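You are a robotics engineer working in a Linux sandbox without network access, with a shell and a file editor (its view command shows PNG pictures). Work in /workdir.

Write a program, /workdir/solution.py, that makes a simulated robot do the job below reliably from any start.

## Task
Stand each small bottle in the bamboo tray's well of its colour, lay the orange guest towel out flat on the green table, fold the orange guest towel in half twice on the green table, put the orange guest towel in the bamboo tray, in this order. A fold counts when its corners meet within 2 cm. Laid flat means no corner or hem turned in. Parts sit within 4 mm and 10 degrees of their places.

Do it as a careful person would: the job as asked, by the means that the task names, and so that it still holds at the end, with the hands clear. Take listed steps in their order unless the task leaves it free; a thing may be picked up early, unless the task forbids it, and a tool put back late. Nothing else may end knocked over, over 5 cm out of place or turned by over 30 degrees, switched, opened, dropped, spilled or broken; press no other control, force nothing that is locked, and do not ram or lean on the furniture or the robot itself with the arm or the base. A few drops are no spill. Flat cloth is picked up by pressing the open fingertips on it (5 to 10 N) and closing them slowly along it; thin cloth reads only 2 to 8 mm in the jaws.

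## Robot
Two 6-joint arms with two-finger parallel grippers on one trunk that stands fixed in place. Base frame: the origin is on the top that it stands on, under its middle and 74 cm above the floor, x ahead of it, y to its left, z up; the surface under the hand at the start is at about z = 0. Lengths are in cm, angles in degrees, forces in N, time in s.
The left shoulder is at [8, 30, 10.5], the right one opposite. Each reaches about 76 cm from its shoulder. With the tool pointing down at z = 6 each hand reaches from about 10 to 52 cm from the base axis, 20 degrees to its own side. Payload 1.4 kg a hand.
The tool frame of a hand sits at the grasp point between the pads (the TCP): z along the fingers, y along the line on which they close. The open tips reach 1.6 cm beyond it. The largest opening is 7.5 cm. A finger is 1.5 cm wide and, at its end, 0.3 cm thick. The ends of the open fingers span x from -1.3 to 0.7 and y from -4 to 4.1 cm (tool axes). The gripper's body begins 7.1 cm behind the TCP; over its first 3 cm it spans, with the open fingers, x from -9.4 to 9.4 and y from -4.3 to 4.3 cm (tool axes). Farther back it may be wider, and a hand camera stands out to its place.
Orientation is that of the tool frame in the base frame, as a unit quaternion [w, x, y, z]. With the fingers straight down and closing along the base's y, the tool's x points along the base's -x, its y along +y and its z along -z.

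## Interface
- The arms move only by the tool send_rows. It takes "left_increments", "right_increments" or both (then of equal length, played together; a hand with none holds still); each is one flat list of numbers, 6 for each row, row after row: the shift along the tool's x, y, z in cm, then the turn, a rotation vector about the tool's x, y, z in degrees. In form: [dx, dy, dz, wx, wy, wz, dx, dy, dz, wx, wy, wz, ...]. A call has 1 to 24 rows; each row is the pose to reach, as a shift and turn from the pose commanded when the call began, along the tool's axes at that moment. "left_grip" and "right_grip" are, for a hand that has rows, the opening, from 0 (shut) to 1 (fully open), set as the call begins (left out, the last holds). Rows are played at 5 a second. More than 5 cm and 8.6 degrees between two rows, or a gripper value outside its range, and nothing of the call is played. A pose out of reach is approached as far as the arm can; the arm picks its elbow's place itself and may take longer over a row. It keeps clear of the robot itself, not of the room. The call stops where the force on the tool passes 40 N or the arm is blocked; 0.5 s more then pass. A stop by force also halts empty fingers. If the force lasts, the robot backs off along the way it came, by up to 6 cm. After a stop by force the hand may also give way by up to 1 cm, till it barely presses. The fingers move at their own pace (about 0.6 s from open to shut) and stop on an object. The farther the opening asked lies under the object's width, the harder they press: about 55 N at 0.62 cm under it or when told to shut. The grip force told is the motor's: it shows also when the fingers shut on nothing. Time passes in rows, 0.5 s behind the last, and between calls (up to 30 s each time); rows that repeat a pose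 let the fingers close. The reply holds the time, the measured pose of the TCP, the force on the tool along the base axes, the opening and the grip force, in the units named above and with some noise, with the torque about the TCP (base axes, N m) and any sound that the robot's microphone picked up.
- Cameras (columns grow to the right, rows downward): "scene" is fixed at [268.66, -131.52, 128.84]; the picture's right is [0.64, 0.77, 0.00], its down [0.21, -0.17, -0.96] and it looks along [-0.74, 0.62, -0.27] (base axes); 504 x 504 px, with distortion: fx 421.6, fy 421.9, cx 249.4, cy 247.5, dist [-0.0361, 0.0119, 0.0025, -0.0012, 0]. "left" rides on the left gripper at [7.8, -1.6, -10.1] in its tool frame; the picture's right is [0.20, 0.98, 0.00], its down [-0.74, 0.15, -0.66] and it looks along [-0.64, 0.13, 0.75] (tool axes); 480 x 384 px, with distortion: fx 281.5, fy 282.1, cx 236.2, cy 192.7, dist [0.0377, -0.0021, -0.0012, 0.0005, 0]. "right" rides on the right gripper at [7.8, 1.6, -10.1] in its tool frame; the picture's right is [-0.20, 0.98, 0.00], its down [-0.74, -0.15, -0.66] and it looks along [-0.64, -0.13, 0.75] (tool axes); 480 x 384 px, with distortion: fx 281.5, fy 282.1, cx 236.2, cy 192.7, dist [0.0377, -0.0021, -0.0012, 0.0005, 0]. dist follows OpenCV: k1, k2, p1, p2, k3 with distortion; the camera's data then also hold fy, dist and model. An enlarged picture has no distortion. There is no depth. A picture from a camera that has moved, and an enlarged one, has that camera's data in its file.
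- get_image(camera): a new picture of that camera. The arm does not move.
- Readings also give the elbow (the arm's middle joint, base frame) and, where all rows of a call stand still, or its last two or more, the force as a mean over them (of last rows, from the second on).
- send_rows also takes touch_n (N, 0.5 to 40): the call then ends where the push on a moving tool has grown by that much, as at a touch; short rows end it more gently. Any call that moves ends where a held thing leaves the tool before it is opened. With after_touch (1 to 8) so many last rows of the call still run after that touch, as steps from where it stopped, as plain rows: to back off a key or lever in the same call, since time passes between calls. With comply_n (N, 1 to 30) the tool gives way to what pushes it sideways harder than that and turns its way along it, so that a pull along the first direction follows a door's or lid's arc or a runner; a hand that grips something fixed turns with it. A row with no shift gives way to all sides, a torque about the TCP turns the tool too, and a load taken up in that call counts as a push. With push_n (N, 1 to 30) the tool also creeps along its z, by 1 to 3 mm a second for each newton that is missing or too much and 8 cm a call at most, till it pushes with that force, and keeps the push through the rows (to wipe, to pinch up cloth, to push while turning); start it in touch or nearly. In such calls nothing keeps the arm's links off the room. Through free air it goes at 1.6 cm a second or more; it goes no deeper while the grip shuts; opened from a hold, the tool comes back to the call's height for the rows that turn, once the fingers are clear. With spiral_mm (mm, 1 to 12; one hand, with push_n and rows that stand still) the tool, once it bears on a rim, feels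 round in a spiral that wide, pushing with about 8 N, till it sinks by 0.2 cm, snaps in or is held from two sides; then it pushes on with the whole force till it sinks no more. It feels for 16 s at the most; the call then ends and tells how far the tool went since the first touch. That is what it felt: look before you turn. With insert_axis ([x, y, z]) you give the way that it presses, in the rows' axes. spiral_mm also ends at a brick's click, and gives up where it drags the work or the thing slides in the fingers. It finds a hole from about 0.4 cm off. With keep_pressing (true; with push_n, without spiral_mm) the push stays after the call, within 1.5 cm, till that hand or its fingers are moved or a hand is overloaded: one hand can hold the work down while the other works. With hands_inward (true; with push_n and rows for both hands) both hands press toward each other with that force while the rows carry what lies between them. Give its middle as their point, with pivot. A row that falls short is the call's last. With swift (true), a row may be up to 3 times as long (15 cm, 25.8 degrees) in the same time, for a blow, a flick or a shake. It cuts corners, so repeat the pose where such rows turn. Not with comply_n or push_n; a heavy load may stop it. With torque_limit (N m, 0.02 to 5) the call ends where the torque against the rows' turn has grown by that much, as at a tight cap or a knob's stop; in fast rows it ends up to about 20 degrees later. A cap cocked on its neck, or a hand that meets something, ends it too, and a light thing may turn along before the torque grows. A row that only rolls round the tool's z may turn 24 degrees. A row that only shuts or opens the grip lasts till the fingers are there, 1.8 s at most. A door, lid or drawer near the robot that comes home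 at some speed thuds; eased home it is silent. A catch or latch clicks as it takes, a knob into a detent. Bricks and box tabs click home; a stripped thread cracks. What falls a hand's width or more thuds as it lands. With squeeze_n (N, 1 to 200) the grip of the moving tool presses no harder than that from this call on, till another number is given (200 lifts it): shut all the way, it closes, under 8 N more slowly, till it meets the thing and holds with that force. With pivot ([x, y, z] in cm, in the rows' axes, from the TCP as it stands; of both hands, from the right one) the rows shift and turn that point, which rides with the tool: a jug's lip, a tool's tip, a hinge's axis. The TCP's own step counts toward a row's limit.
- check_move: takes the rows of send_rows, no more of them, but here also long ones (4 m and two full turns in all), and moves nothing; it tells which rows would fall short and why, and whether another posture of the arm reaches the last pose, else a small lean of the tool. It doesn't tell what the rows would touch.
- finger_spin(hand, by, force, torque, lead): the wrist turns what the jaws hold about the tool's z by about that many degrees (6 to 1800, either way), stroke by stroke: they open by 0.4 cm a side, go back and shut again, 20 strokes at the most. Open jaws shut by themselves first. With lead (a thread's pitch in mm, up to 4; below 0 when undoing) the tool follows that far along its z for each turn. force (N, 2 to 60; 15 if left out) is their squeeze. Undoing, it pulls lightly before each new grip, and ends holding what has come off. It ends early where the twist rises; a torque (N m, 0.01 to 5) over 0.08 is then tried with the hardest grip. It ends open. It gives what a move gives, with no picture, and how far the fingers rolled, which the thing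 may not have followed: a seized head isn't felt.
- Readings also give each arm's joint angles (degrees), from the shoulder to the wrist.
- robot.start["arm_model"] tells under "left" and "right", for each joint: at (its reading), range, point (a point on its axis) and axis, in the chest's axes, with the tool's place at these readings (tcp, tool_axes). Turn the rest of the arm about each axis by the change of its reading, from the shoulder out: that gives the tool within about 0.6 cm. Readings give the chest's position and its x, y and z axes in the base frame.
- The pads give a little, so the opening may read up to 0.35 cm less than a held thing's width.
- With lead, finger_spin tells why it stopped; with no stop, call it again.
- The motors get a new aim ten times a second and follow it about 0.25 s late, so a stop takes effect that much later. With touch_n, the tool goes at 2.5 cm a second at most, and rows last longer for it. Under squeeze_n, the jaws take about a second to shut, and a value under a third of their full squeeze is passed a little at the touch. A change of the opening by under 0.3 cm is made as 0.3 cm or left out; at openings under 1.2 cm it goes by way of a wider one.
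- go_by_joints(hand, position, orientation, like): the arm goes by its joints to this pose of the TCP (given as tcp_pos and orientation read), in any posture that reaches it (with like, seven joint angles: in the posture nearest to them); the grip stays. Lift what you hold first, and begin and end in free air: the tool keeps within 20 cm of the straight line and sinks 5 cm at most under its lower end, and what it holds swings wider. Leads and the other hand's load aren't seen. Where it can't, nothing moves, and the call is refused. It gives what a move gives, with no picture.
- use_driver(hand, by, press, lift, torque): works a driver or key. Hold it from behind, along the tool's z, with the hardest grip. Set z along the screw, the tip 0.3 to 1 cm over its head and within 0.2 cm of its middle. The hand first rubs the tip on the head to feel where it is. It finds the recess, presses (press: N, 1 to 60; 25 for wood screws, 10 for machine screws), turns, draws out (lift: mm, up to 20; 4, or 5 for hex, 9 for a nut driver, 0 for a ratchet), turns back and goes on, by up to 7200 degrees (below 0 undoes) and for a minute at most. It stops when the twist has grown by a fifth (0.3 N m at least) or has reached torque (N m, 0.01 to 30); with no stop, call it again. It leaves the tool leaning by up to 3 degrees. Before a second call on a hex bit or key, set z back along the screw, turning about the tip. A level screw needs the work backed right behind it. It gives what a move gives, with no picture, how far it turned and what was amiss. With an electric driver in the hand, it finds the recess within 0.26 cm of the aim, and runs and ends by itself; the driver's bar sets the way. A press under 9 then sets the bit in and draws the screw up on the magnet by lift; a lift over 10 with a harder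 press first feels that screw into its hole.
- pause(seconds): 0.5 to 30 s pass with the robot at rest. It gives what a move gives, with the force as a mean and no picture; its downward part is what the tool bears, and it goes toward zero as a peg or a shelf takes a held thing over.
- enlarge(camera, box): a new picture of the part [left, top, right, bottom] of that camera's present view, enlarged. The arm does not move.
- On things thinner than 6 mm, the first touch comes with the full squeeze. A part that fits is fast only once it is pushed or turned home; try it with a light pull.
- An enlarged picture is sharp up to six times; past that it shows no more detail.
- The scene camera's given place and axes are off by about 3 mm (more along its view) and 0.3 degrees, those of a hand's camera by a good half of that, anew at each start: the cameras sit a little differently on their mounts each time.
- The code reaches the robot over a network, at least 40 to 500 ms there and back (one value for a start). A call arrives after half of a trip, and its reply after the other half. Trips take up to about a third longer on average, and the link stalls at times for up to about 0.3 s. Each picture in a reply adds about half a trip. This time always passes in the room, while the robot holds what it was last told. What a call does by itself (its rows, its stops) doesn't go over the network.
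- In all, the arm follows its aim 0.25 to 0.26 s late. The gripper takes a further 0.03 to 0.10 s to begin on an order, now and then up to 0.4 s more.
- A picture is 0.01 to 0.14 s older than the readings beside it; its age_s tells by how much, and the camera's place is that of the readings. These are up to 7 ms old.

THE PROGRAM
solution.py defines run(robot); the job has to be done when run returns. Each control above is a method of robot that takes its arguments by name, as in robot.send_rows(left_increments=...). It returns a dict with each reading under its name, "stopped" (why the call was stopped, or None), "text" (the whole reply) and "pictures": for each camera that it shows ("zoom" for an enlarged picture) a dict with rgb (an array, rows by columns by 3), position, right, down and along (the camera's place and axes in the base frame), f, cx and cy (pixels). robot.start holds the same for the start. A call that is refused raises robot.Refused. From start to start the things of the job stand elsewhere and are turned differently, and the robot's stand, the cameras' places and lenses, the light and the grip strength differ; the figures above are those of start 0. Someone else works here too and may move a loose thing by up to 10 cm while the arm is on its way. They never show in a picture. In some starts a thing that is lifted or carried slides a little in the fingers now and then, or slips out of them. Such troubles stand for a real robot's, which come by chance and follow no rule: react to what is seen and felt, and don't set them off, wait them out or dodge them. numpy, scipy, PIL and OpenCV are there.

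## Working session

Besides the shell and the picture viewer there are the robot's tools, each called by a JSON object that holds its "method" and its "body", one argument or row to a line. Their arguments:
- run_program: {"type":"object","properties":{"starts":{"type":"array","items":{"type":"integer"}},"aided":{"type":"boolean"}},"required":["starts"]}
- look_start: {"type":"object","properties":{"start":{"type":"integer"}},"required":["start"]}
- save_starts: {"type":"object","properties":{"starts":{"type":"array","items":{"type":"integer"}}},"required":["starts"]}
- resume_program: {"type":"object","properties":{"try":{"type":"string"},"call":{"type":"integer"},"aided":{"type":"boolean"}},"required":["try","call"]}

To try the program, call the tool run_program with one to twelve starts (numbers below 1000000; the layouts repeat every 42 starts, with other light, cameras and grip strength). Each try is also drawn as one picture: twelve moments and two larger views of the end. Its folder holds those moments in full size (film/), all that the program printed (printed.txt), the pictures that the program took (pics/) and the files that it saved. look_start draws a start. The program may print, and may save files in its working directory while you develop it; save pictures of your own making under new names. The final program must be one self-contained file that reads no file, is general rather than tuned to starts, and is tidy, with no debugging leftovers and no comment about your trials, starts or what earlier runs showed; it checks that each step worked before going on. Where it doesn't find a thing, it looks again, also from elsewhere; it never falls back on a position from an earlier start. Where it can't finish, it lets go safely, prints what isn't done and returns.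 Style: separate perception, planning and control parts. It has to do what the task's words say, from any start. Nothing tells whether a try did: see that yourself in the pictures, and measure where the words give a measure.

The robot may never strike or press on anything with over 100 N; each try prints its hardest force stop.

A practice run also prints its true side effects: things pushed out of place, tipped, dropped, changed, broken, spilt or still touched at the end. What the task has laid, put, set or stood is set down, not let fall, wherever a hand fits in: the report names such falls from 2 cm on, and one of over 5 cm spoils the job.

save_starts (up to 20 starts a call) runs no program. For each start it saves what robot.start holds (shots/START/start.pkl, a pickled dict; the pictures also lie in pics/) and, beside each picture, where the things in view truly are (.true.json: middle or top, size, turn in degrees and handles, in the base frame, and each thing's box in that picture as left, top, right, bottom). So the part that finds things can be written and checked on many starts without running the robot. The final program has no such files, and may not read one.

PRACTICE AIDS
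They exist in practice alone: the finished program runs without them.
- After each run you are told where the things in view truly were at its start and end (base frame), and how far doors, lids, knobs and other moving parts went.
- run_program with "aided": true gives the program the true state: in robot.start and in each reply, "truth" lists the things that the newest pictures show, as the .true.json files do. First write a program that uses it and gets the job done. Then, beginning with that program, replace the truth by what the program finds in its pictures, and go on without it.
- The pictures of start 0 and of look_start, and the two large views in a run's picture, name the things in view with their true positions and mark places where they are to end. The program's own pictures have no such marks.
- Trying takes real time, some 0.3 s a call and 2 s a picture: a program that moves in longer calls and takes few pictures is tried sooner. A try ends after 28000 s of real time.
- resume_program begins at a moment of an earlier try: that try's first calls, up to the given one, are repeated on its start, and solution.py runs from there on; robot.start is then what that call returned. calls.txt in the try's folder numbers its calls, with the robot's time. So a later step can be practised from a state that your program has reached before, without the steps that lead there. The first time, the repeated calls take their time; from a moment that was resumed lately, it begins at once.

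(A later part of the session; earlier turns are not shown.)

{"method": "run_program", "body": {
  "starts": [47,48,51,52,54,55,57,60,61,63,70,74],
  "aided": true
}}

```text
start 47: the program ran to its end; ended at 651 s after 316 calls; force stops 0; side effects: none; picture: runs/072_start47/film.png
truly, at the start (base frame, cm): bamboo tray middle [31.9, 34.9, 1.3], turned 97.0 degrees; small hand cream bottle middle [34.5, -22.4, 4.3], turned 108.0 degrees; small bath foam bottle middle [45.2, -25.6, 4.3], turned 108.0 degrees; small shower gel bottle middle [40.4, -20.6, 4.3], turned 108.0 degrees; small sun lotion bottle middle [33.4, -29.3, 4.3], turned 108.0 degrees; small pillow mist bottle middle [39.3, -27.4, 4.3], turned 108.0 degrees; orange guest towel middle [40.5, 2.6, 2.0], its own corners [[37.7, -6.3, 0.3], [45.3, 5.7, 0.3], [49.2, 10.9, 2.8], [32.4, -5.0, 0.3]], 27% lying open; green table top [28.0, 5.0, 0.0], turned 90.0 degrees; bamboo tray top [34.6, 35.2, 0.6], turned 97.0 degrees; small grey tray middle [38.4, -24.5, 0.7], turned 108.0 degrees; sugar lumps carton middle [25.4, 43.9, -25.0], turned 90.0 degrees
truly, at the end (base frame, cm): bamboo tray middle [31.9, 34.9, 1.3], turned 97.0 degrees; small bath foam bottle middle [45.2, -25.6, 4.3], turned 108.0 degrees; small sun lotion bottle middle [33.4, -29.3, 4.3], turned 108.0 degrees; small pillow mist bottle middle [39.3, -27.4, 4.3], turned 108.0 degrees; orange guest towel middle [35.7, 35.1, 1.8], its own corners [[45.7, 28.5, 0.9], [45.1, 27.8, 1.4], [45.4, 27.5, 1.9], [45.7, 28.7, 2.6]], 26% lying open; green table top [28.0, 5.0, 0.0], turned 90.0 degrees; bamboo tray top [34.6, 35.2, 0.6], turned 97.0 degrees; small grey tray middle [38.4, -24.5, 0.7], turned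 108.0 degrees; sugar lumps carton middle [25.4, 43.9, -25.0], turned 90.0 degrees; butter shortbread carton middle [17.8, 43.9, -25.0], turned 90.0 degrees; rosehip tea tin middle [25.4, 36.0, -26.6], turned 90.0 degrees
site [35.  1.] 0
  c2+1 c3+1 w 0.33 0.4 span 31.6 n97 t192 S0>0 0.87
  c2+2 c1+1 w 0.26 0.26 span 24.2 n137 t282 S0>1 1.0 sz [43.5 27.6] rag 0.4
  fold 7 w 0.26 0.26  n176 t372 S1>2 0.51 sz [21.2 28.3] rag 0.9 at [38. -2.] -3 off (-0.5 -0.3) (0.5 -0.9) d 1.0
  gap 1.1 w 0.69  n202 t432 S2>2 0.52 sz [21.2 28. ] rag 0.6 at [30. -1.] 28 off (-0.4 -0.7) (0.5 -1.0) d 1.1
  gap 1.2   fold 0 w 0.43 0.49  n250 t519 S2>3 0.28 sz [21.6 14.3] rag 0.4 at [33. -7.] 28 off (-0.3 -0.9) (0.0 -1.6) (-0.3 -0.2) d 1.6
  gap 1.6 w 0.86  n287 t600 S3>4 0.25 sz [22.4 15. ] rag 1.2 at [35. 35.] -3 off (-0.5 -0.7) (-0.1 -1.1) (-0.4 0.5) d 1.6
  gap 2.1 w 0.36  n315 t650 S4>4 0.26 sz [23.  15.5] rag 1.1 at [35. 35.] -3 off (-0.6 -0.7) (-0.2 -1.0) (-0.0 0.2) d 1.2
  gap 1.3 DONE
MB 420

start 48: the program ran to its end; ended at 1239 s after 655 calls; force stops 0; side effects: none; picture: runs/072_start48/film.png
truly, at the start (base frame, cm): bamboo tray middle [36.8, 32.6, 1.3], turned 80.0 degrees; small hand cream bottle middle [38.3, -31.6, 4.3], turned 111.0 degrees; small bath foam bottle middle [49.3, -34.0, 4.3], turned 111.0 degrees; small shower gel bottle middle [44.1, -29.4, 4.3], turned 111.0 degrees; small sun lotion bottle middle [37.7, -38.5, 4.3], turned 111.0 degrees; small pillow mist bottle middle [43.5, -36.3, 4.3], turned 111.0 degrees; orange guest towel middle [40.5, -7.4, 2.0], its own corners [[37.7, -16.3, 0.3], [45.3, -4.3, 0.3], [49.2, 0.9, 2.8], [32.4, -15.0, 0.3]], 27% lying open; green table top [28.0, -5.0, 0.0], turned 90.0 degrees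; bamboo tray top [39.5, 32.1, 0.6], turned 80.0 degrees; small grey tray middle [42.3, -33.4, 0.7], turned 111.0 degrees; sugar lumps carton middle [25.4, 33.9, -25.0], turned 90.0 degrees; butter shortbread carton middle [17.8, 33.9, -25.0], turned 90.0 degrees
truly, at the end (base frame, cm): bamboo tray middle [36.8, 32.6, 1.3], turned 80.0 degrees; small hand cream bottle middle [38.3, -31.6, 4.3], turned 111.0 degrees; small bath foam bottle middle [49.3, -34.0, 4.3], turned 111.0 degrees; small shower gel bottle middle [44.1, -29.4, 4.3], turned 111.0 degrees; small sun lotion bottle middle [37.7, -38.5, 4.3], turned 111.0 degrees; small pillow mist bottle middle [43.5, -36.3, 4.3], turned 111.0 degrees; orange guest towel middle [30.6, 2.2, 1.7], its own corners [[17.7, -7.7, 0.6], [17.0, 17.0, 1.1], [32.2, 15.6, 0.3], [28.4, -8.5, 0.3]], 45% lying open; green table top [28.0, -5.0, 0.0], turned 90.0 degrees; bamboo tray top [39.5, 32.1, 0.6], turned 80.0 degrees; small grey tray middle [42.3, -33.4, 0.7], turned 111.0 degrees; sugar lumps carton middle [25.4, 33.9, -25.0], turned 90.0 degrees; butter shortbread carton middle [17.8, 33.9, -25.0], turned 90.0 degrees
site [34.5  0. ] 0
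  c2+1 c3+6 w 0.28 0.28 span 30.2 n98 t177 S0>0 0.64
  c2+1 c1+1 w 0.39 0.28 span 25.5STOPPED 123 stopped in row 15 (left hand): the held thing left the tool; the commanded pose is now the
Trying again: the towel has slipped from the fingers.
 n142 t262 S0>1 0.99 sz [43.  27.6] rag 0.6
  fold 9 w 0.25 0.28  n172 t334 S1>2 0.52 sz [21.1 28.6] rag 0.3 at [36. -7.] -2 off (-0.1 -1.4) (0.2 -1.6) d 1.6
  gap 1.6 w 0.45  n197 t381 S2>2 0.52 sz [21.2 28.1] rag 0.4 at [29. -6.] 26 off (-0.1 -1.4) (0.3 -1.6) d 1.6
  gap 1.6   fold 0 w 0.42 0.62  n237 t447 S2>3 0.29 sz [22.5 14.9] rag 1.1 at [ 33. -12.] 27 off (-0.2 -1.3) (-0.2 -1.4) (0.4 0.5) d 1.9
  gap 2.1 w 0.28  n264 t496 S3>3 0.28 sz [22.  14.8] rag 0.5 at [ 33. -12.] 27 off (-0.4 -1.4) (-0.3 -1.4) (-0.2 -0.4) d 1.5
  gap 1.0 w 0.73  n305 t585 S3>3 0.26 sz [22.  14.8] rag 1.8 at [42. 34.] 31 off (0.1 -1.4) (0.7 -0.8) (1.0 0.1) d 1.8
  gap 1.5 w 0.87  n341 t645 S3>3 0.25 sz [22.9 14.3] rag 0.9 at [42. 35.] 23 off (0.1 -1.6) (0.7 -0.5) (0.4 0.3) d 1.8
w 0.73  n377 t710 S3>3 0.26 sz [21.7 14.2] rag 1.3 at [42. 34.] 27 off (-0.0 -1.6) (0.7 -0.2) (0.6 0.9) d 2.6
w 0.81  n413 t773 S3>3 0.24 sz [22.6 13.3] rag 0.9 at [42. 34.] 19 off (0.2 -1.6) (0.7 -0.1) (-0.0 0.9) d 2.4
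w 1.15  n449 t839 S3>3 0.25 sz [22.3 13.8] rag 0.6 at [41. 34.] 18 off (0.0 -0.9) (0.4 0.7) (-0.4 1.7) d 2.6
w 0.95  n488 t913 S3>3 0.25 sz [21.9 13.7] rag 0.8 at [41. 35.] 16 off (0.0 -0.9) (0.4 0.7) (-0.4 1.4) d 2.4
  SHAKE  c3+16 STOPPED 497 stopped in row 2 (left hand): the held thing left the tool; the commanded pose is now the 
STOPPED 498 stopped in row 2 (left hand): the held thing left the tool; the commanded pose is now the 
w 0.62  n528 t988 S0>0 0.23
  c1+11 c2+7 w 0.0 0.42 Trying again: the pinch did not take the towel.
 n560 t1043 S0>0 0.23
  c1+2 c2+6 w 0.25 0.31 span 19.5 n600 t1130 S0>0 0.6
  c1+1 c0+2 w 0.36 0.25 span 31.6Trying again: there is no clear way for the hands with the towel.
 n655 t1239 S0>0 0.45
MB 421
FAILED 655 Setback('the towel does not come to lie as it should') ['run:2733', 'run:2278']

start 51: the program ran to its end; ended at 718 s after 364 calls; force stops 0; side effects: none; picture: runs/072_start51/film.png
truly, at the start (base frame, cm): bamboo tray middle [31.1, 35.1, 1.3], turned 87.0 degrees; small hand cream bottle middle [34.0, -29.3, 4.3], turned 82.0 degrees; small bath foam bottle middle [42.3, -36.8, 4.3], turned 82.0 degrees; small shower gel bottle middle [40.1, -30.2, 4.3], turned 82.0 degrees; small pillow mist bottle middle [36.1, -35.9, 4.3], turned 82.0 degrees; orange guest towel middle [40.5, -7.4, 2.0], its own corners [[37.7, -16.3, 0.3], [45.3, -4.3, 0.3], [49.2, 0.9, 2.8], [32.4, -15.0, 0.3]], 27% lying open; green table top [28.0, -5.0, 0.0], turned 90.0 degrees; bamboo tray top [33.8, 35.0, 0.6], turned 87.0 degrees; small grey tray middle [36.6, -32.8, 0.7], turned 82.0 degrees; sugar lumps carton middle [25.4, 33.9, -25.0], turned 90.0 degrees; butter shortbread carton middle [17.8, 33.9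, -25.0], turned 90.0 degrees
truly, at the end (base frame, cm): bamboo tray middle [31.1, 35.1, 1.3], turned 87.0 degrees; small hand cream bottle middle [34.0, -29.3, 4.3], turned 82.0 degrees; small bath foam bottle middle [42.3, -36.8, 4.3], turned 82.0 degrees; small shower gel bottle middle [40.1, -30.2, 4.3], turned 82.0 degrees; small sun lotion bottle middle [30.0, -35.0, 4.3], turned 82.0 degrees; small pillow mist bottle middle [36.1, -35.9, 4.3], turned 82.0 degrees; orange guest towel middle [34.6, 35.3, 1.9], its own corners [[44.5, 28.6, 0.9], [44.2, 28.6, 1.8], [42.4, 30.9, 2.9], [44.6, 29.8, 2.8]], 26% lying open; green table top [28.0, -5.0, 0.0], turned 90.0 degrees; bamboo tray top [33.8, 35.0, 0.6], turned 87.0 degrees; small grey tray middle [36.6, -32.8, 0.7], turned 82.0 degrees; sugar lumps carton middle [25.4, 33.9, -25.0], turned 90.0 degrees; butter shortbread carton middle [17.8, 33.9, -25.0], turned 90.0 degrees
site [34.5  0. ] 0
  c2+1 c3+1 w 0.26 0.41 span 31.5 n87 t172 S0>0 0.81
  c2+1 c1+1 w 0.29 0.26 span 22.6 n125 t252 S0>1 1.0 sz [43.6 27.7] rag 0.6
  fold 6 w 0.23 0.23  n153 t317 S1>2 0.53 sz [21.3 28.3] rag 0.4 at [39. -3.] -2 off (-0.4 -1.2) (-0.2 1.6) d 1.6
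  gap 2.0 w 0.35 STOPPED 164 stopped in row 4 (left hand): the held thing left the tool; the commanded pose is now the 
Trying again: the pinch did not take the towel.
 n184 t377 S2>2 0.52 sz [20.7 28.1] rag 0.5 at [39. -2.] -2 off (-0.4 -1.1) (1.5 4.5) d 4.8
  gap 3.4 w 0.75  n209 t422 S2>2 0.52 sz [21.1 27.6] rag 0.6 at [39. -2.] -1 off (-0.3 -0.6) (2.0 2.2) d 3.0
w 0.55  n237 t474 S2>2 0.52 sz [21.2 27.9] rag 0.7 at [32. -1.] 27 off (-0.3 -0.6) (2.1 2.5) d 3.3
  fold 0 w 0.46 0.61  n275 t543 S2>3 0.27 sz [22.6 13.8] rag 0.9 at [36. -7.] 28 off (-0.2 0.0) (-2.0 2.4) (0.0 1.6) d 3.1
  gap 4.9 w 0.23  n300 t592 S3>3 0.27 sz [22.7 14.1] rag 1.4 at [36. -7.] 28 off (-0.3 0.1) (-2.2 2.6) (-0.5 1.4) d 3.4
  gap 4.8 w 0.0 Trying again: the pinch did not take the towel.
 n326 t640 S3>3 0.27 sz [22.2 13.9] rag 0.8 at [36. -8.] 26 off (-0.2 0.1) (-2.2 2.5) (-0.2 1.2) d 3.4
  gap 1.5 w 0.87  n363 t717 S3>4 0.26 sz [22.9 13.9] rag 1.1 at [35. 36.] -0 off (-0.3 -0.0) (0.1 1.2) (-2.1 2.3) d 3.1
  gap 0.8 DONE
MB 386

start 52: the program ran to its end; ended at 592 s after 333 calls; force stops 0; side effects: none; picture: runs/072_start52/film.png
truly, at the start (base frame, cm): bamboo tray middle [35.6, 24.4, 1.3], turned 83.0 degrees; small hand cream bottle middle [40.5, -29.8, 4.3], turned 98.0 degrees; small bath foam bottle middle [50.6, -34.6, 4.3], turned 98.0 degrees; small shower gel bottle middle [46.6, -28.9, 4.3], turned 98.0 degrees; small sun lotion bottle middle [38.3, -36.4, 4.3], turned 98.0 degrees; small pillow mist bottle middle [44.4, -35.5, 4.3], turned 98.0 degrees; orange guest towel middle [40.5, -7.4, 2.0], its own corners [[37.7, -16.3, 0.3], [45.3, -4.3, 0.3], [49.2, 0.9, 2.8], [32.4, -15.0, 0.3]], 27% lying open; green table top [28.0, -5.0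, 0.0], turned 90.0 degrees; bamboo tray top [38.3, 24.0, 0.6], turned 83.0 degrees; small grey tray middle [44.0, -32.4, 0.7], turned 98.0 degrees
truly, at the end (base frame, cm): bamboo tray middle [35.6, 24.4, 1.3], turned 83.0 degrees; small hand cream bottle middle [40.5, -29.8, 4.3], turned 98.0 degrees; small bath foam bottle middle [50.6, -34.6, 4.3], turned 98.0 degrees; small shower gel bottle middle [46.6, -28.9, 4.3], turned 98.0 degrees; small sun lotion bottle middle [38.3, -36.4, 4.3], turned 98.0 degrees; small pillow mist bottle middle [44.4, -35.5, 4.3], turned 98.0 degrees; orange guest towel middle [38.9, 23.2, 1.8], its own corners [[47.9, 15.7, 0.9], [47.7, 14.6, 1.3], [47.6, 14.0, 1.8], [46.9, 15.3, 2.8]], 27% lying open; green table top [28.0, -5.0, 0.0], turned 90.0 degrees; bamboo tray top [38.3, 24.0, 0.6], turned 83.0 degrees; small grey tray middle [44.0, -32.4, 0.7], turned 98.0 degrees
site [37.5 -5.5] 0
  c2+1 c3+1 w 0.37 0.41 span 31.6 n91 t165 S0>0 0.82
  c2+0 c1+1 w 0.22 0.22 span 25.3 n130 t240 S0>1 1.0 sz [43.4 27.7] rag 0.4
  fold 11 w 0.3 0.26  n161 t302 S1>2 0.52 sz [21.4 28.6] rag 1.3 at [36. -9.] -0 off (0.2 -1.2) (1.2 -1.4) d 1.8
  gap 1.7 w 0.48  n186 t346 S2>2 0.52 sz [21.7 28.3] rag 1.2 at [30. -8.] 24 off (0.2 -1.3) (1.2 -1.5) d 1.9
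  gap 1.5   fold 0 Trying again: the towel is not where it was.
 n206 t381 S2>2 0.52 sz [21.8 28.2] rag 1.3 at [30. -8.] 24 off (0.2 -1.3) (-1.5 27.2) (-0.3 25.7) d 28.6
  fold 0 w 0.41 0.37  n243 t440 S2>3 0.28 sz [22. 15.] rag 0.7 at [ 34. -14.] 23 off (0.2 -1.3) (-0.1 -2.1) (-1.2 0.3) d 2.6
  gap 2.4 w 0.26  n269 t484 S3>3 0.28 sz [21.8 14.6] rag 0.6 at [ 34. -14.] 21 off (0.2 -1.2) (-0.0 -2.0) (-1.1 -0.5) d 2.0
  gap 1.5 w 0.78  n307 t552 S3>4 0.27 sz [22.1 14.8] rag 0.7 at [39. 24.] -12 off (0.1 -1.2) (0.1 -1.8) (-1.3 -0.4) d 2.0
  gap 1.8 w 0.3  n332 t592 S4>4 0.27 sz [22.1 14.7] rag 1.0 at [39. 23.] -12 off (0.0 -1.1) (0.1 -1.7) (-0.9 -0.6) d 1.7
  gap 1.2 DONE
MB 389

start 54: the program ran to its end; ended at 589 s after 332 calls; force stops 0; side effects: none; picture: runs/072_start54/film.png
truly, at the start (base frame, cm): bamboo tray middle [30.0, 35.8, 1.3], turned 85.0 degrees; small hand cream bottle middle [38.5, -31.7, 4.3], turned 82.0 degrees; small bath foam bottle middle [46.8, -39.1, 4.3], turned 82.0 degrees; small shower gel bottle middle [44.7, -32.6, 4.3], turned 82.0 degrees; small sun lotion bottle middle [34.6, -37.3, 4.3], turned 82.0 degrees; small pillow mist bottle middle [40.7, -38.2, 4.3], turned 82.0 degrees; orange guest towel middle [40.5, -7.4, 2.0], its own corners [[37.7, -16.3, 0.3], [45.3, -4.3, 0.3], [49.2, 0.9, 2.8], [32.4, -15.0, 0.3]], 27% lying open; bamboo tray top [32.7, 35.5, 0.6], turned 85.0 degrees; small grey tray middle [41.1, -35.2, 0.7], turned 82.0 degrees; sugar lumps carton middle [25.4, 33.9, -25.0], turned 90.0 degrees
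truly, at the end (base frame, cm): bamboo tray middle [30.0, 35.8, 1.3], turned 85.0 degrees; small hand cream bottle middle [38.5, -31.7, 4.3], turned 82.0 degrees; small bath foam bottle middle [46.8, -39.1, 4.3], turned 82.0 degrees; small shower gel bottle middle [44.7, -32.6, 4.3], turned 82.0 degrees; small sun lotion bottle middle [34.6, -37.3, 4.3], turned 82.0 degrees; small pillow mist bottle middle [40.7, -38.2, 4.3], turned 82.0 degrees; orange guest towel middle [33.1, 35.9, 1.9], its own corners [[42.0, 28.1, 0.9], [41.3, 27.0, 1.2], [41.8, 26.6, 1.7], [41.7, 27.9, 2.6]], 26% lying open; green table top [28.0, -5.0, 0.0], turned 90.0 degrees; bamboo tray top [32.7, 35.5, 0.6], turned 85.0 degrees; small grey tray middle [41.1, -35.2, 0.7], turned 82.0 degrees; sugar lumps carton middle [25.4, 33.9, -25.0], turned 90.0 degrees
site [34.5  0. ] 0
  c2+1 c3+1 w 0.76 0.46 span 31.5 n106 t177 S0>0 0.88
  c2+1 c1+1 w 0.24 0.24 span 25.5 n151 t260 S0>1 1.0 sz [43.4 28.1] rag 0.6
  fold 6 w 0.19 0.27  n179 t319 S1>2 0.53 sz [21.3 28.9] rag 0.4 at [40. -3.] 4 off (-0.2 -1.4) (0.6 -2.2) d 2.2
  gap 2.1 w 0.27  n204 t359 S2>2 0.52 sz [21.2 28.5] rag 0.4 at [41. -3.] 4 off (-0.3 -1.4) (0.2 -1.2) d 1.4
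  gap 1.0 w 0.62  n229 t403 S2>2 0.53 sz [21.5 28.5] rag 0.4 at [33. -1.] 29 off (-0.3 -1.3) (0.5 -1.3) d 1.4
  fold 0 w 0.46 0.54  n266 t465 S2>3 0.28 sz [22.3 14.5] rag 0.5 at [37. -7.] 27 off (-0.4 -1.2) (0.1 -1.6) (-0.3 0.5) d 2.1
  gap 2.3 w 0.24  n293 t513 S3>3 0.28 sz [22.  14.5] rag 0.3 at [37. -8.] 26 off (-0.4 -1.2) (0.1 -1.7) (-0.7 -0.7) d 1.7
  gap 0.7 w 0.84  n331 t588 S3>4 0.26 sz [22.2 14.3] rag 0.7 at [33. 36.] -12 off (-0.4 -1.2) (0.1 -1.5) (-0.2 -0.3) d 1.5
  gap 1.5 DONE
MB 435

start 55: the program ran to its end; ended at 690 s after 367 calls; force stops 0; side effects: none; picture: runs/072_start55/film.png
truly, at the start (base frame, cm): bamboo tray middle [38.1, 24.5, 1.3], turned 72.0 degrees; small hand cream bottle middle [39.1, -36.8, 4.3], turned 109.0 degrees; small bath foam bottle middle [50.0, -39.6, 4.3], turned 109.0 degrees; small shower gel bottle middle [45.0, -34.7, 4.3], turned 109.0 degrees; small sun lotion bottle middle [38.3, -43.7, 4.3], turned 109.0 degrees; small pillow mist bottle middle [44.1, -41.6, 4.3], turned 109.0 degrees; orange guest towel middle [40.5, -7.4, 2.0], its own corners [[37.7, -16.3, 0.3], [45.3, -4.3, 0.3], [49.2, 0.9, 2.8], [32.4, -15.0, 0.3]], 27% lying open; green table top [28.0, -5.0, 0.0], turned 90.0 degrees; bamboo tray top [40.7, 23.7, 0.6], turned 72.0 degrees; small grey tray middle [43.1, -38.7, 0.7], turned 109.0 degrees
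truly, at the end (base frame, cm): bamboo tray middle [38.1, 24.5, 1.3], turned 72.0 degrees; small hand cream bottle middle [39.1, -36.8, 4.3], turned 109.0 degrees; small bath foam bottle middle [50.0, -39.6, 4.3], turned 109.0 degrees; small shower gel bottle middle [45.0, -34.7, 4.3], turned 109.0 degrees; small sun lotion bottle middle [38.3, -43.7, 4.3], turned 109.0 degrees; small pillow mist bottle middle [44.1, -41.6, 4.3], turned 109.0 degrees; orange guest towel middle [41.5, 23.2, 1.9], its own corners [[49.0, 13.9, 0.9], [48.2, 13.3, 1.2], [47.4, 12.3, 1.4], [48.4, 13.5, 2.4]], 27% lying open; green table top [28.0, -5.0, 0.0], turned 90.0 degrees; bamboo tray top [40.7, 23.7, 0.6], turned 72.0 degrees; small grey tray middle [43.1, -38.7, 0.7], turned 109.0 degrees
site [37.5 -7.5] 0
  c2+1 c3+1 w 0.24 0.41 span 31.4 n110 t209 S0>0 0.79
  c2+1 c1+1 w 0.36 0.29 span 24.7 n155 t297 S0>1 1.0 sz [43.5 27.4] rag 0.5
  fold 11 w 0.27 0.24  n184 t366 S1>2 0.52 sz [21.4 28.5] rag 0.8 at [ 35. -10.] -2 off (-0.2 -0.7) (0.5 -1.2) d 1.3
  gap 1.3 w 0.56  n209 t412 S2>2 0.52 sz [21.7 28.3] rag 0.9 at [ 30. -11.] 19 off (-0.3 -0.8) (0.8 -1.2) d 1.4
  gap 1.3   fold 0 w 0.42 0.63  n250 t483 S2>3 0.28 sz [21.8 14.8] rag 0.7 at [ 33. -18.] 19 off (-0.3 -0.9) (-0.7 -2.3) (-1.2 -0.5) d 2.4
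  gap 2.0 w 0.27  n275 t524 S3>3 0.28 sz [22.1 14.7] rag 0.5 at [ 33. -18.] 18 off (-0.3 -0.9) (-0.7 -2.3) (-0.6 -0.4) d 2.4
  gap 1.9 w 0.27  n303 t569 S3>3 0.28 sz [21.9 15. ] rag 0.9 at [ 33. -18.] 18 off (-0.3 -0.9) (-0.7 -2.4) (-0.6 -0.4) d 2.5
  gap 2.0 w 0.87  n341 t648 S3>4 0.27 sz [23.4 14.3] rag 1.2 at [41. 24.] -21 off (-0.4 -0.9) (-0.7 -2.1) (-0.4 -0.3) d 2.2
  gap 2.0 w 0.45  n366 t690 S4>4 0.27 sz [23.2 15.7] rag 1.6 at [42. 23.] -25 off (-0.5 -0.9) (-0.8 -2.1) (-0.4 -0.6) d 2.3
  gap 1.5 DONE
MB 397

start 57: the program ran to its end; ended at 527 s after 290 calls; force stops 0; side effects: none; picture: runs/072_start57/film.png
truly, at the start (base frame, cm): bamboo tray middle [34.7, 34.2, 1.3], turned 73.0 degrees; small bath foam bottle middle [48.4, -45.1, 4.3], turned 66.0 degrees; small pillow mist bottle middle [42.8, -42.5, 4.3], turned 66.0 degrees; orange guest towel middle [40.5, -7.4, 2.0], its own corners [[37.7, -16.3, 0.3], [45.3, -4.3, 0.3], [49.2, 0.9, 2.8], [32.4, -15.0, 0.3]], 27% lying open; green table top [28.0, -5.0, 0.0], turned 90.0 degrees; bamboo tray top [37.3, 33.4, 0.6], turned 73.0 degrees; small grey tray middle [44.1, -39.7, 0.7], turned 66.0 degrees; sugar lumps carton middle [25.4, 33.9, -25.0], turned 90.0 degrees; butter shortbread carton middle [17.8, 33.9, -25.0], turned 90.0 degrees
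truly, at the end (base frame, cm): bamboo tray middle [34.7, 34.2, 1.3], turned 73.0 degrees; small hand cream bottle middle [42.6, -35.6, 4.3], turned 66.0 degrees; small bath foam bottle middle [48.4, -45.1, 4.3], turned 66.0 degrees; small shower gel bottle middle [48.2, -38.2, 4.3], turned 66.0 degrees; small sun lotion bottle middle [37.2, -39.9, 4.3], turned 66.0 degrees; small pillow mist bottle middle [42.8, -42.5, 4.3], turned 66.0 degrees; orange guest towel middle [37.9, 33.3, 1.9], its own corners [[45.3, 24.0, 0.9], [44.8, 23.4, 1.4], [44.8, 22.8, 1.8], [45.3, 24.2, 2.7]], 26% lying open; green table top [28.0, -5.0, 0.0], turned 90.0 degrees; small grey tray middle [44.1, -39.7, 0.7], turned 66.0 degrees; sugar lumps carton middle [25.4, 33.9, -25.0], turned 90.0 degrees; butter shortbread carton middle [17.8, 33.9, -25.0], turned 90.0 degrees
site [34.5  0. ] 0
  c2+1 c3+1 w 0.45 0.42 span 31.7 n94 t174 S0>0 0.79
  c2+0 c1+1 w 0.24 0.24 span 25.3 n136 t254 S0>1 0.99 sz [43.6 27.5] rag 0.7
  fold 7 w 0.24 0.24  n164 t312 S1>2 0.52 sz [21.5 28.3] rag 0.6 at [37. -4.] -7 off (-0.1 -1.0) (0.4 -1.4) d 1.4
  gap 1.1 w 0.77  n189 t358 S2>2 0.52 sz [21.6 28.6] rag 0.6 at [29. -4.] 27 off (-0.1 -1.1) (0.4 -1.1) d 1.2
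  gap 1.3   fold 0 w 0.42 0.45  n227 t418 S2>3 0.28 sz [22.4 14.6] rag 0.4 at [ 33. -10.] 28 off (-0.1 -1.0) (0.0 -1.5) (0.0 0.7) d 2.1
  gap 2.3 w 0.24  n252 t461 S3>3 0.28 sz [22.2 14.5] rag 0.5 at [ 34. -10.] 27 off (-0.2 -1.0) (-0.1 -1.6) (-0.2 -0.4) d 1.6
  gap 1.2 w 0.84  n289 t527 S3>4 0.26 sz [23.7 14.9] rag 1.6 at [37. 34.] -22 off (-0.2 -0.7) (-0.0 -1.3) (-0.1 0.2) d 1.5
  gap 1.5 DONE
MB 393

start 60: the program ran to its end; ended at 531 s after 293 calls; force stops 0; side effects: none; picture: runs/072_start60/film.png
truly, at the start (base frame, cm): bamboo tray middle [35.7, 32.1, 1.3], turned 103.0 degrees; small hand cream bottle middle [38.5, -33.3, 4.3], turned 115.0 degrees; small bath foam bottle middle [49.6, -34.9, 4.3], turned 115.0 degrees; small shower gel bottle middle [44.1, -30.6, 4.3], turned 115.0 degrees; small sun lotion bottle middle [38.3, -40.2, 4.3], turned 115.0 degrees; small pillow mist bottle middle [43.9, -37.6, 4.3], turned 115.0 degrees; orange guest towel middle [40.5, -7.4, 2.0], its own corners [[37.7, -16.3, 0.3], [45.3, -4.3, 0.3], [49.2, 0.9, 2.8], [32.4, -15.0, 0.3]], 27% lying open; green table top [28.0, -5.0, 0.0], turned 90.0 degrees; bamboo tray top [38.3, 32.7, 0.6], turned 103.0 degrees; small grey tray middle [42.6, -34.7, 0.7], turned 115.0 degrees; sugar lumps carton middle [25.4, 33.9, -25.0], turned 90.0 degrees; butter shortbread carton middle [17.8, 33.9, -25.0], turned 90.0 degrees
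truly, at the end (base frame, cm): bamboo tray middle [35.7, 32.1, 1.3], turned 103.0 degrees; small hand cream bottle middle [38.5, -33.3, 4.3], turned 115.0 degrees; small bath foam bottle middle [49.6, -34.9, 4.3], turned 115.0 degrees; small shower gel bottle middle [44.1, -30.6, 4.3], turned 115.0 degrees; small sun lotion bottle middle [38.3, -40.2, 4.3], turned 115.0 degrees; small pillow mist bottle middle [43.9, -37.6, 4.3], turned 115.0 degrees; orange guest towel middle [39.2, 33.1, 1.8], its own corners [[50.4, 29.5, 0.9], [50.2, 28.3, 1.3], [50.8, 28.2, 2.0], [50.5, 29.5, 2.6]], 26% lying open; green table top [28.0, -5.0, 0.0], turned 90.0 degrees; bamboo tray top [38.3, 32.7, 0.6], turned 103.0 degrees; small grey tray middle [42.6, -34.7, 0.7], turned 115.0 degrees; sugar lumps carton middle [25.4, 33.9, -25.0], turned 90.0 degrees; butter shortbread carton middle [17.8, 33.9, -25.0], turned 90.0 degrees
site [34.5  0. ] 0
  c2+1 c3+1 w 0.23 0.41 span 31.6 n97 t170 S0>0 0.8
  c2+1 c1+1 w 0.29 0.23 span 23.1 n134 t242 S0>1 1.0 sz [44.  27.4] rag 0.4
  fold 7 w 0.23 0.25  n162 t300 S1>2 0.53 sz [21.3 28.6] rag 0.4 at [37. -4.] -2 off (-0.5 -1.4) (0.5 -1.7) d 1.7
  gap 1.6 w 0.67  n187 t344 S2>2 0.52 sz [21.5 28.7] rag 0.4 at [32. -4.] 27 off (-0.6 -1.4) (0.2 -1.7) d 1.7
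  gap 1.7   fold 0 w 0.43 0.43  n225 t405 S2>3 0.28 sz [22.6 15.1] rag 1.2 at [ 36. -10.] 25 off (-0.5 -1.2) (-0.3 -1.5) (0.1 0.5) d 2.1
  gap 2.2 w 0.34  n255 t458 S3>3 0.28 sz [22.3 14.4] rag 0.6 at [ 36. -10.] 23 off (-0.5 -1.2) (-0.2 -1.5) (-0.3 -0.5) d 1.6
  gap 1.0 w 0.76  n292 t530 S3>4 0.26 sz [22.8 15.1] rag 1.1 at [39. 33.] 12 off (-0.4 -1.1) (0.1 -1.4) (0.1 -0.0) d 1.4
  gap 1.6 DONE
MB 394

start 61: the program ran to its end; ended at 701 s after 339 calls; force stops 0; side effects: none; picture: runs/072_start61/film.png
truly, at the start (base frame, cm): bamboo tray middle [30.2, 31.1, 1.3], turned 96.0 degrees; small hand cream bottle middle [41.3, -37.7, 4.3], turned 85.0 degrees; small bath foam bottle middle [50.0, -44.7, 4.3], turned 85.0 degrees; small shower gel bottle middle [47.4, -38.3, 4.3], turned 85.0 degrees; small sun lotion bottle middle [37.6, -43.6, 4.3], turned 85.0 degrees; small pillow mist bottle middle [43.8, -44.2, 4.3], turned 85.0 degrees; orange guest towel middle [40.5, -7.4, 2.0], its own corners [[37.7, -16.3, 0.3], [45.3, -4.3, 0.3], [49.2, 0.9, 2.8], [32.4, -15.0, 0.3]], 27% lying open; green table top [28.0, -5.0, 0.0], turned 90.0 degrees; bamboo tray top [32.8, 31.3, 0.6], turned 96.0 degrees; small grey tray middle [44.1, -41.1, 0.7], turned 85.0 degrees
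truly, at the end (base frame, cm): bamboo tray middle [30.2, 31.1, 1.3], turned 96.0 degrees; small hand cream bottle middle [41.3, -37.7, 4.3], turned 85.0 degrees; small bath foam bottle middle [50.0, -44.7, 4.3], turned 85.0 degrees; small shower gel bottle middle [47.4, -38.3, 4.3], turned 85.0 degrees; small sun lotion bottle middle [37.6, -43.6, 4.3], turned 85.0 degrees; small pillow mist bottle middle [43.8, -44.2, 4.3], turned 85.0 degrees; orange guest towel middle [33.7, 31.6, 1.8], its own corners [[44.1, 26.3, 0.9], [44.4, 25.6, 1.5], [44.8, 25.0, 2.0], [44.4, 26.4, 2.7]], 26% lying open; green table top [28.0, -5.0, 0.0], turned 90.0 degrees; bamboo tray top [32.8, 31.3, 0.6], turned 96.0 degrees; small grey tray middle [44.1, -41.1, 0.7], turned 85.0 degrees
site [34.5  0. ] 0
  c2+1 c0+5 w 0.23 0.0 Trying again: the pinch did not take the towel.
 n72 t136 S0>0 0.26
  c2+1 c3+1 w 0.26 0.4 span 31.4 n118 t235 S0>0 0.78
  c2+1 c1+1 w 0.4 0.23 span 24.0 n156 t322 S0>1 1.0 sz [43.5 27.6] rag 0.4
  fold 5 w 0.26 0.26  n186 t400 S1>2 0.52 sz [21.3 28.4] rag 0.9 at [39. -1.] 8 off (-0.3 -0.5) (0.4 -1.2) d 1.3
  gap 1.3 w 0.73  n211 t453 S2>2 0.52 sz [21.3 28.2] rag 0.5 at [33. -1.] 28 off (-0.4 -0.5) (0.3 -1.1) d 1.1
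  gap 1.4   fold 0 STOPPED 221 stopped in row 3 (left hand): the held thing left the tool; the commanded pose is now the 
w 0.43 0.46  n250 t526 S2>3 0.28 sz [21.8 14.3] rag 0.4 at [37. -7.] 28 off (0.1 -0.7) (0.1 -1.6) (-0.6 0.9) d 2.5
  gap 2.8 w 0.26  n275 t575 S3>3 0.28 sz [22.1 14.5] rag 0.5 at [38. -7.] 27 off (-0.0 -0.7) (0.2 -1.4) (-0.2 0.3) d 1.8
  gap 2.1 w 0.26  n302 t631 S3>3 0.27 sz [22.  14.6] rag 0.5 at [38. -8.] 26 off (-0.0 -0.8) (0.1 -1.5) (-0.6 -0.5) d 1.5
  gap 1.0 w 0.76  n338 t700 S3>4 0.26 sz [22.1 14.1] rag 0.9 at [34. 32.] 5 off (0.2 -0.7) (0.6 -1.4) (0.3 0.1) d 1.5
  gap 1.6 DONE
MB 401

start 63: the program ran to its end; ended at 556 s after 306 calls; force stops 0; side effects: none; picture: runs/072_start63/film.png
truly, at the start (base frame, cm): bamboo tray middle [43.4, 29.8, 1.3], turned 95.0 degrees; small hand cream bottle middle [33.5, -31.0, 4.3], turned 90.0 degrees; small bath foam bottle middle [42.8, -37.3, 4.3], turned 90.0 degrees; small shower gel bottle middle [39.7, -31.0, 4.3], turned 90.0 degrees; small sun lotion bottle middle [30.4, -37.2, 4.3], turned 90.0 degrees; small pillow mist bottle middle [36.6, -37.2, 4.3], turned 90.0 degrees; orange guest towel middle [40.5, -7.4, 2.0], its own corners [[37.7, -16.3, 0.3], [45.3, -4.3, 0.3], [49.2, 0.9, 2.8], [32.4, -15.0, 0.3]], 27% lying open; bamboo tray top [46.1, 30.0, 0.6], turned 95.0 degrees; small grey tray middle [36.6, -34.1, 0.7], turned 90.0 degrees
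truly, at the end (base frame, cm): bamboo tray middle [43.4, 29.8, 1.3], turned 95.0 degrees; small hand cream bottle middle [33.5, -31.0, 4.3], turned 90.0 degrees; small bath foam bottle middle [42.8, -37.3, 4.3], turned 90.0 degrees; small shower gel bottle middle [39.7, -31.0, 4.3], turned 90.0 degrees; small sun lotion bottle middle [30.4, -37.2, 4.3], turned 90.0 degrees; small pillow mist bottle middle [36.6, -37.2, 4.3], turned 90.0 degrees; orange guest towel middle [47.8, 30.4, 1.8], its own corners [[58.5, 24.7, 0.9], [58.2, 23.6, 1.3], [58.1, 23.0, 1.8], [56.9, 23.7, 2.6]], 27% lying open; green table top [28.0, -5.0, 0.0], turned 90.0 degrees; bamboo tray top [46.1, 30.0, 0.6], turned 95.0 degrees; small grey tray middle [36.6, -34.1, 0.7], turned 90.0 degrees
truly, parts that move: remote battery cover turns from 0 (shut) to 130 (open) degrees: 0 at the start, 0 to 0 on the way, 0 at the end
site [34.5  0. ] 0
  c2+1 c3+1 w 0.3 0.42 span 31.4 n109 t184 S0>0 0.85
  c2+0 c1+2 w 0.24 0.24 span 23.9 n149 t260 S0>1 1.0 sz [43.1 28. ] rag 0.8
  fold 6 w 0.27 0.27  n177 t322 S1>2 0.52 sz [21.4 28.4] rag 1.0 at [40. -2.] 4 off (0.0 -1.2) (1.2 -1.6) d 2.0
  gap 1.5 w 0.57  n202 t368 S2>2 0.52 sz [21.3 28.1] rag 1.0 at [34. -2.] 28 off (0.0 -1.3) (1.0 -1.5) d 1.8
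  gap 1.6   fold 0 w 0.45 0.63  n243 t440 S2>3 0.28 sz [21.4 15.1] rag 0.6 at [37. -8.] 27 off (0.0 -1.3) (-0.5 -2.2) (-1.4 -0.8) d 2.3
  gap 1.7 w 0.75  n280 t512 S3>4 0.27 sz [22. 15.] rag 0.6 at [47. 31.] -2 off (-0.2 -1.1) (-0.3 -1.8) (-1.7 -0.3) d 2.1
  gap 2.0 w 0.27  n305 t555 S4>4 0.27 sz [22.8 14.8] rag 0.5 at [48. 30.] -4 off (-0.2 -1.1) (-0.3 -1.7) (-1.5 -1.1) d 1.9
  gap 1.2 DONE
MB 389

start 70: the program ran to its end; ended at 777 s after 439 calls; force stops 0; side effects: none; picture: runs/072_start70/film.png
truly, at the start (base frame, cm): bamboo tray middle [34.2, 24.4, 1.3], turned 92.0 degrees; small hand cream bottle middle [27.9, -31.2, 4.3], turned 111.0 degrees; small bath foam bottle middle [38.8, -33.6, 4.3], turned 111.0 degrees; small shower gel bottle middle [33.7, -28.9, 4.3], turned 111.0 degrees; small sun lotion bottle middle [27.3, -38.1, 4.3], turned 111.0 degrees; small pillow mist bottle middle [33.0, -35.8, 4.3], turned 111.0 degrees; orange guest towel middle [30.5, -7.4, 2.0], its own corners [[27.7, -16.3, 0.3], [35.3, -4.3, 0.3], [39.2, 0.9, 2.8], [22.4, -15.0, 0.3]], 27% lying open; green table top [18.0, -5.0, 0.0], turned 90.0 degrees; bamboo tray top [36.9, 24.5, 0.6], turned 92.0 degrees; small grey tray middle [31.9, -32.9, 0.7], turned 111.0 degrees
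truly, at the end (base frame, cm): bamboo tray middle [34.2, 24.4, 1.3], turned 92.0 degrees; small hand cream bottle middle [27.9, -31.2, 4.3], turned 111.0 degrees; small bath foam bottle middle [38.8, -33.6, 4.3], turned 111.0 degrees; small shower gel bottle middle [33.7, -28.9, 4.3], turned 111.0 degrees; small sun lotion bottle middle [27.3, -38.1, 4.3], turned 111.0 degrees; small pillow mist bottle middle [33.0, -35.8, 4.3], turned 111.0 degrees; orange guest towel middle [38.5, 23.4, 1.7], its own corners [[49.1, 17.0, 1.4], [48.8, 17.8, 0.9], [49.1, 18.3, 2.9], [48.8, 16.4, 1.7]], 27% lying open; green table top [18.0, -5.0, 0.0], turned 90.0 degrees; bamboo tray top [36.9, 24.5, 0.6], turned 92.0 degrees; small grey tray middle [31.9, -32.9, 0.7], turned 111.0 degrees
site [28. -4.] -9
  c1+12 c3+2 w 0.45 0.34 span 29.2 n119 t197 S0>0 0.72
  c3+1 c0+0 w 0.29 0.23 span 25.3 n168 t294 S0>1 1.0 sz [43.4 27.6] rag 0.4
  fold 3 w 0.29 0.24  n197 t355 S1>2 0.52 sz [21.6 29. ] rag 1.4 at [36. -7.] -2 off (0.3 -1.4) (0.7 -2.8) d 2.9
  gap 2.1 w 0.53  n227 t409 S2>2 0.51 sz [21.4 28.6] rag 1.2 at [37. -6.] -1 off (0.4 -1.3) (1.2 -1.9) d 2.2
  gap 1.5 w 0.45  n252 t454 S2>2 0.52 sz [21.3 28.4] rag 0.7 at [31. -7.] 24 off (0.3 -1.3) (0.2 -1.6) d 1.6
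  fold 0 w 0.46 0.4  n292 t524 S2>3 0.28 sz [21.9 14.6] rag 0.8 at [ 34. -13.] 23 off (0.3 -1.1) (-0.4 -2.0) (0.2 0.8) d 2.8
  gap 2.7 w 0.39  n320 t580 S3>3 0.28 sz [21.7 14.7] rag 0.5 at [ 34. -13.] 22 off (0.3 -1.2) (-0.4 -1.9) (-0.6 0.2) d 2.1
  gap 2.0 w 0.53  n350 t631 S3>3 0.28 sz [21.7 14.7] rag 0.7 at [ 34. -14.] 22 off (0.3 -1.2) (-0.4 -1.9) (-1.0 -0.2) d 1.9
  gap 1.5 w 0.62  n388 t698 S3>4 0.27 sz [22.9 15.6] rag 1.5 at [38. 24.] 5 off (0.2 -0.8) (0.1 -1.4) (-0.3 0.8) d 2.3
  gap 2.1 w 0.26  n413 t737 S4>4 0.27 sz [23.6 15.4] rag 1.3 at [39. 24.] 5 off (0.3 -0.8) (0.1 -1.5) (0.0 0.3) d 1.8
  gap 1.9 w 0.56  n438 t777 S4>4 0.27 sz [23.3 15.4] rag 0.7 at [38. 23.] 2 off (0.3 -0.8) (-0.0 -1.4) (0.3 0.5) d 1.9
  gap 2.0 DONE
MB 366

start 74: the program ran to its end; ended at 1678 s after 729 calls; force stops 15, the hardest at 53 N; side effects: bath tray is still touched; picture: runs/072_start74/film.png
truly, at the start (base frame, cm): bamboo tray middle [28.9, 11.1, 1.3], turned 83.0 degrees; small hand cream bottle middle [41.3, -43.8, 4.3], turned 66.0 degrees; small bath foam bottle middle [47.2, -53.2, 4.3], turned 66.0 degrees; small shower gel bottle middle [46.9, -46.3, 4.3], turned 66.0 degrees; small sun lotion bottle middle [35.9, -48.1, 4.3], turned 66.0 degrees; small pillow mist bottle middle [41.5, -50.7, 4.3], turned 66.0 degrees; orange guest towel middle [40.5, -17.4, 2.0], its own corners [[37.7, -26.3, 0.3], [45.3, -14.3, 0.3], [49.2, -9.1, 2.8], [32.4, -25.0, 0.3]], 27% lying open; green table top [28.0, -15.0, 0.0], turned 90.0 degrees; bamboo tray top [31.6, 10.7, 0.6], turned 83.0 degrees; small grey tray middle [42.8, -47.9, 0.7], turned 66.0 degrees
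truly, at the end (base frame, cm): bamboo tray middle [8.4, -12.7, 4.9], turned 107.0 degrees; small hand cream bottle middle [41.3, -43.8, 4.3], turned 66.0 degrees; small bath foam bottle middle [47.2, -53.2, 4.3], turned 66.0 degrees; small shower gel bottle middle [46.9, -46.3, 4.3], turned 66.0 degrees; small sun lotion bottle middle [35.9, -48.1, 4.3], turned 66.0 degrees; small pillow mist bottle middle [41.5, -50.7, 4.3], turned 66.0 degrees; orange guest towel middle [30.2, -20.2, 1.2], its own corners [[41.2, -25.1, 0.3], [19.1, -30.0, 0.5], [15.3, -18.0, 0.3], [51.3, -16.4, 0.3]], 39% lying open; green table top [28.0, -15.0, 0.0], turned 90.0 degrees; bamboo tray top [11.1, -12.2, 4.3], turned 107.0 degrees; small grey tray middle [42.8, -47.9, 0.7], turned 66.0 degrees
ol passed its limit at 40 N (the reading
Trying again: a hand with the towel was stopped on its way.
STOPPED 280 stopped in row 2 (left hand): the force on the tool passed its limit at 51 N (the readings
STOPPED 281 stopped in row 4 (left hand): the force on the tool changed by as much as was asked; the c
 n307 t708 S0>0 0.86
  c2+0 c1+0 w 0.25 0.29 span 25.4STOPPED 332 stopped in row 15 (left hand): the force on the tool passed its limit at 49 N (the reading
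Trying again: a hand with the towel was stopped on its way.
STOPPED 333 stopped in row 6 (left hand): the force on the tool passed its limit at 45 N (the readings
STOPPED 335 stopped in row 3 (left hand): the force on the tool passed its limit at 41 N (the readings
 n356 t817 S0>0 0.83
  c3+1 c0+2 w 0.25 0.23 span 25.6STOPPED 381 stopped in row 15 (left hand): the force on the tool passed its limit at 53 N (the reading
Trying again: a hand with the towel was stopped on its way.
STOPPED 382 stopped in row 6 (left hand): the force on the tool passed its limit at 53 N (the readings
STOPPED 383 stopped in row 4 (left hand): the force on the tool passed its limit at 42 N (the readings
 n402 t921 S0>0 0.81
  SHAKE  c2+7 w 0.34 STOPPED 419 stopped in row 15 (right hand): the force on the tool passed its limit at 40 N (the readin
Trying again: a hand with the towel was stopped on its way.
 n445 t1020 S0>0 0.35
  c2+10 c1+2 w 0.59 0.42 span 31.2STOPPED 475 stopped in row 17 (right hand): the force on the tool passed its limit at 45 N (the readin
Trying again: a hand with the towel was stopped on its way.
STOPPED 477 stopped in row 4 (right hand): the arm was blocked (upper arm on something outside); the c
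 n502 t1162 S0>0 0.53
  c2+11 c1+1 w 0.0 0.29 Trying again: the pinch did not take the towel.
 n536 t1232 S0>0 0.55
  c2+10 c1+1 w 0.0 0.29 Trying again: the pinch did not take the towel.
 n570 t1302 S0>0 0.57
  c1+12 c1+1 w 0.0 0.8 Trying again: the pinch did not take the towel.
 n600 t1378 S0>0 0.59
  c2+9 c1+2 STOPPED 605 stopped in row 7 (left hand): the force on the tool passed its limit at 49 N (the readings
Trying again: something is in the way of the towel.
 n620 t1423 S0>0 0.59
  c1+13 c1+1 w 0.0 0.57 Trying again: the pinch did not take the towel.
 n651 t1500 S0>0 0.6
  c2+11 c1+1 w 0.0 0.44 Trying again: the pinch did not take the towel.
 n688 t1585 S0>0 0.62
  SHAKE  c1+6 w 0.42  n729 t1678 S0>0 0.39
MB 425
FAILED 729 Setback('the towel does not come to lie as it should') ['run:2733', 'run:2278']
```

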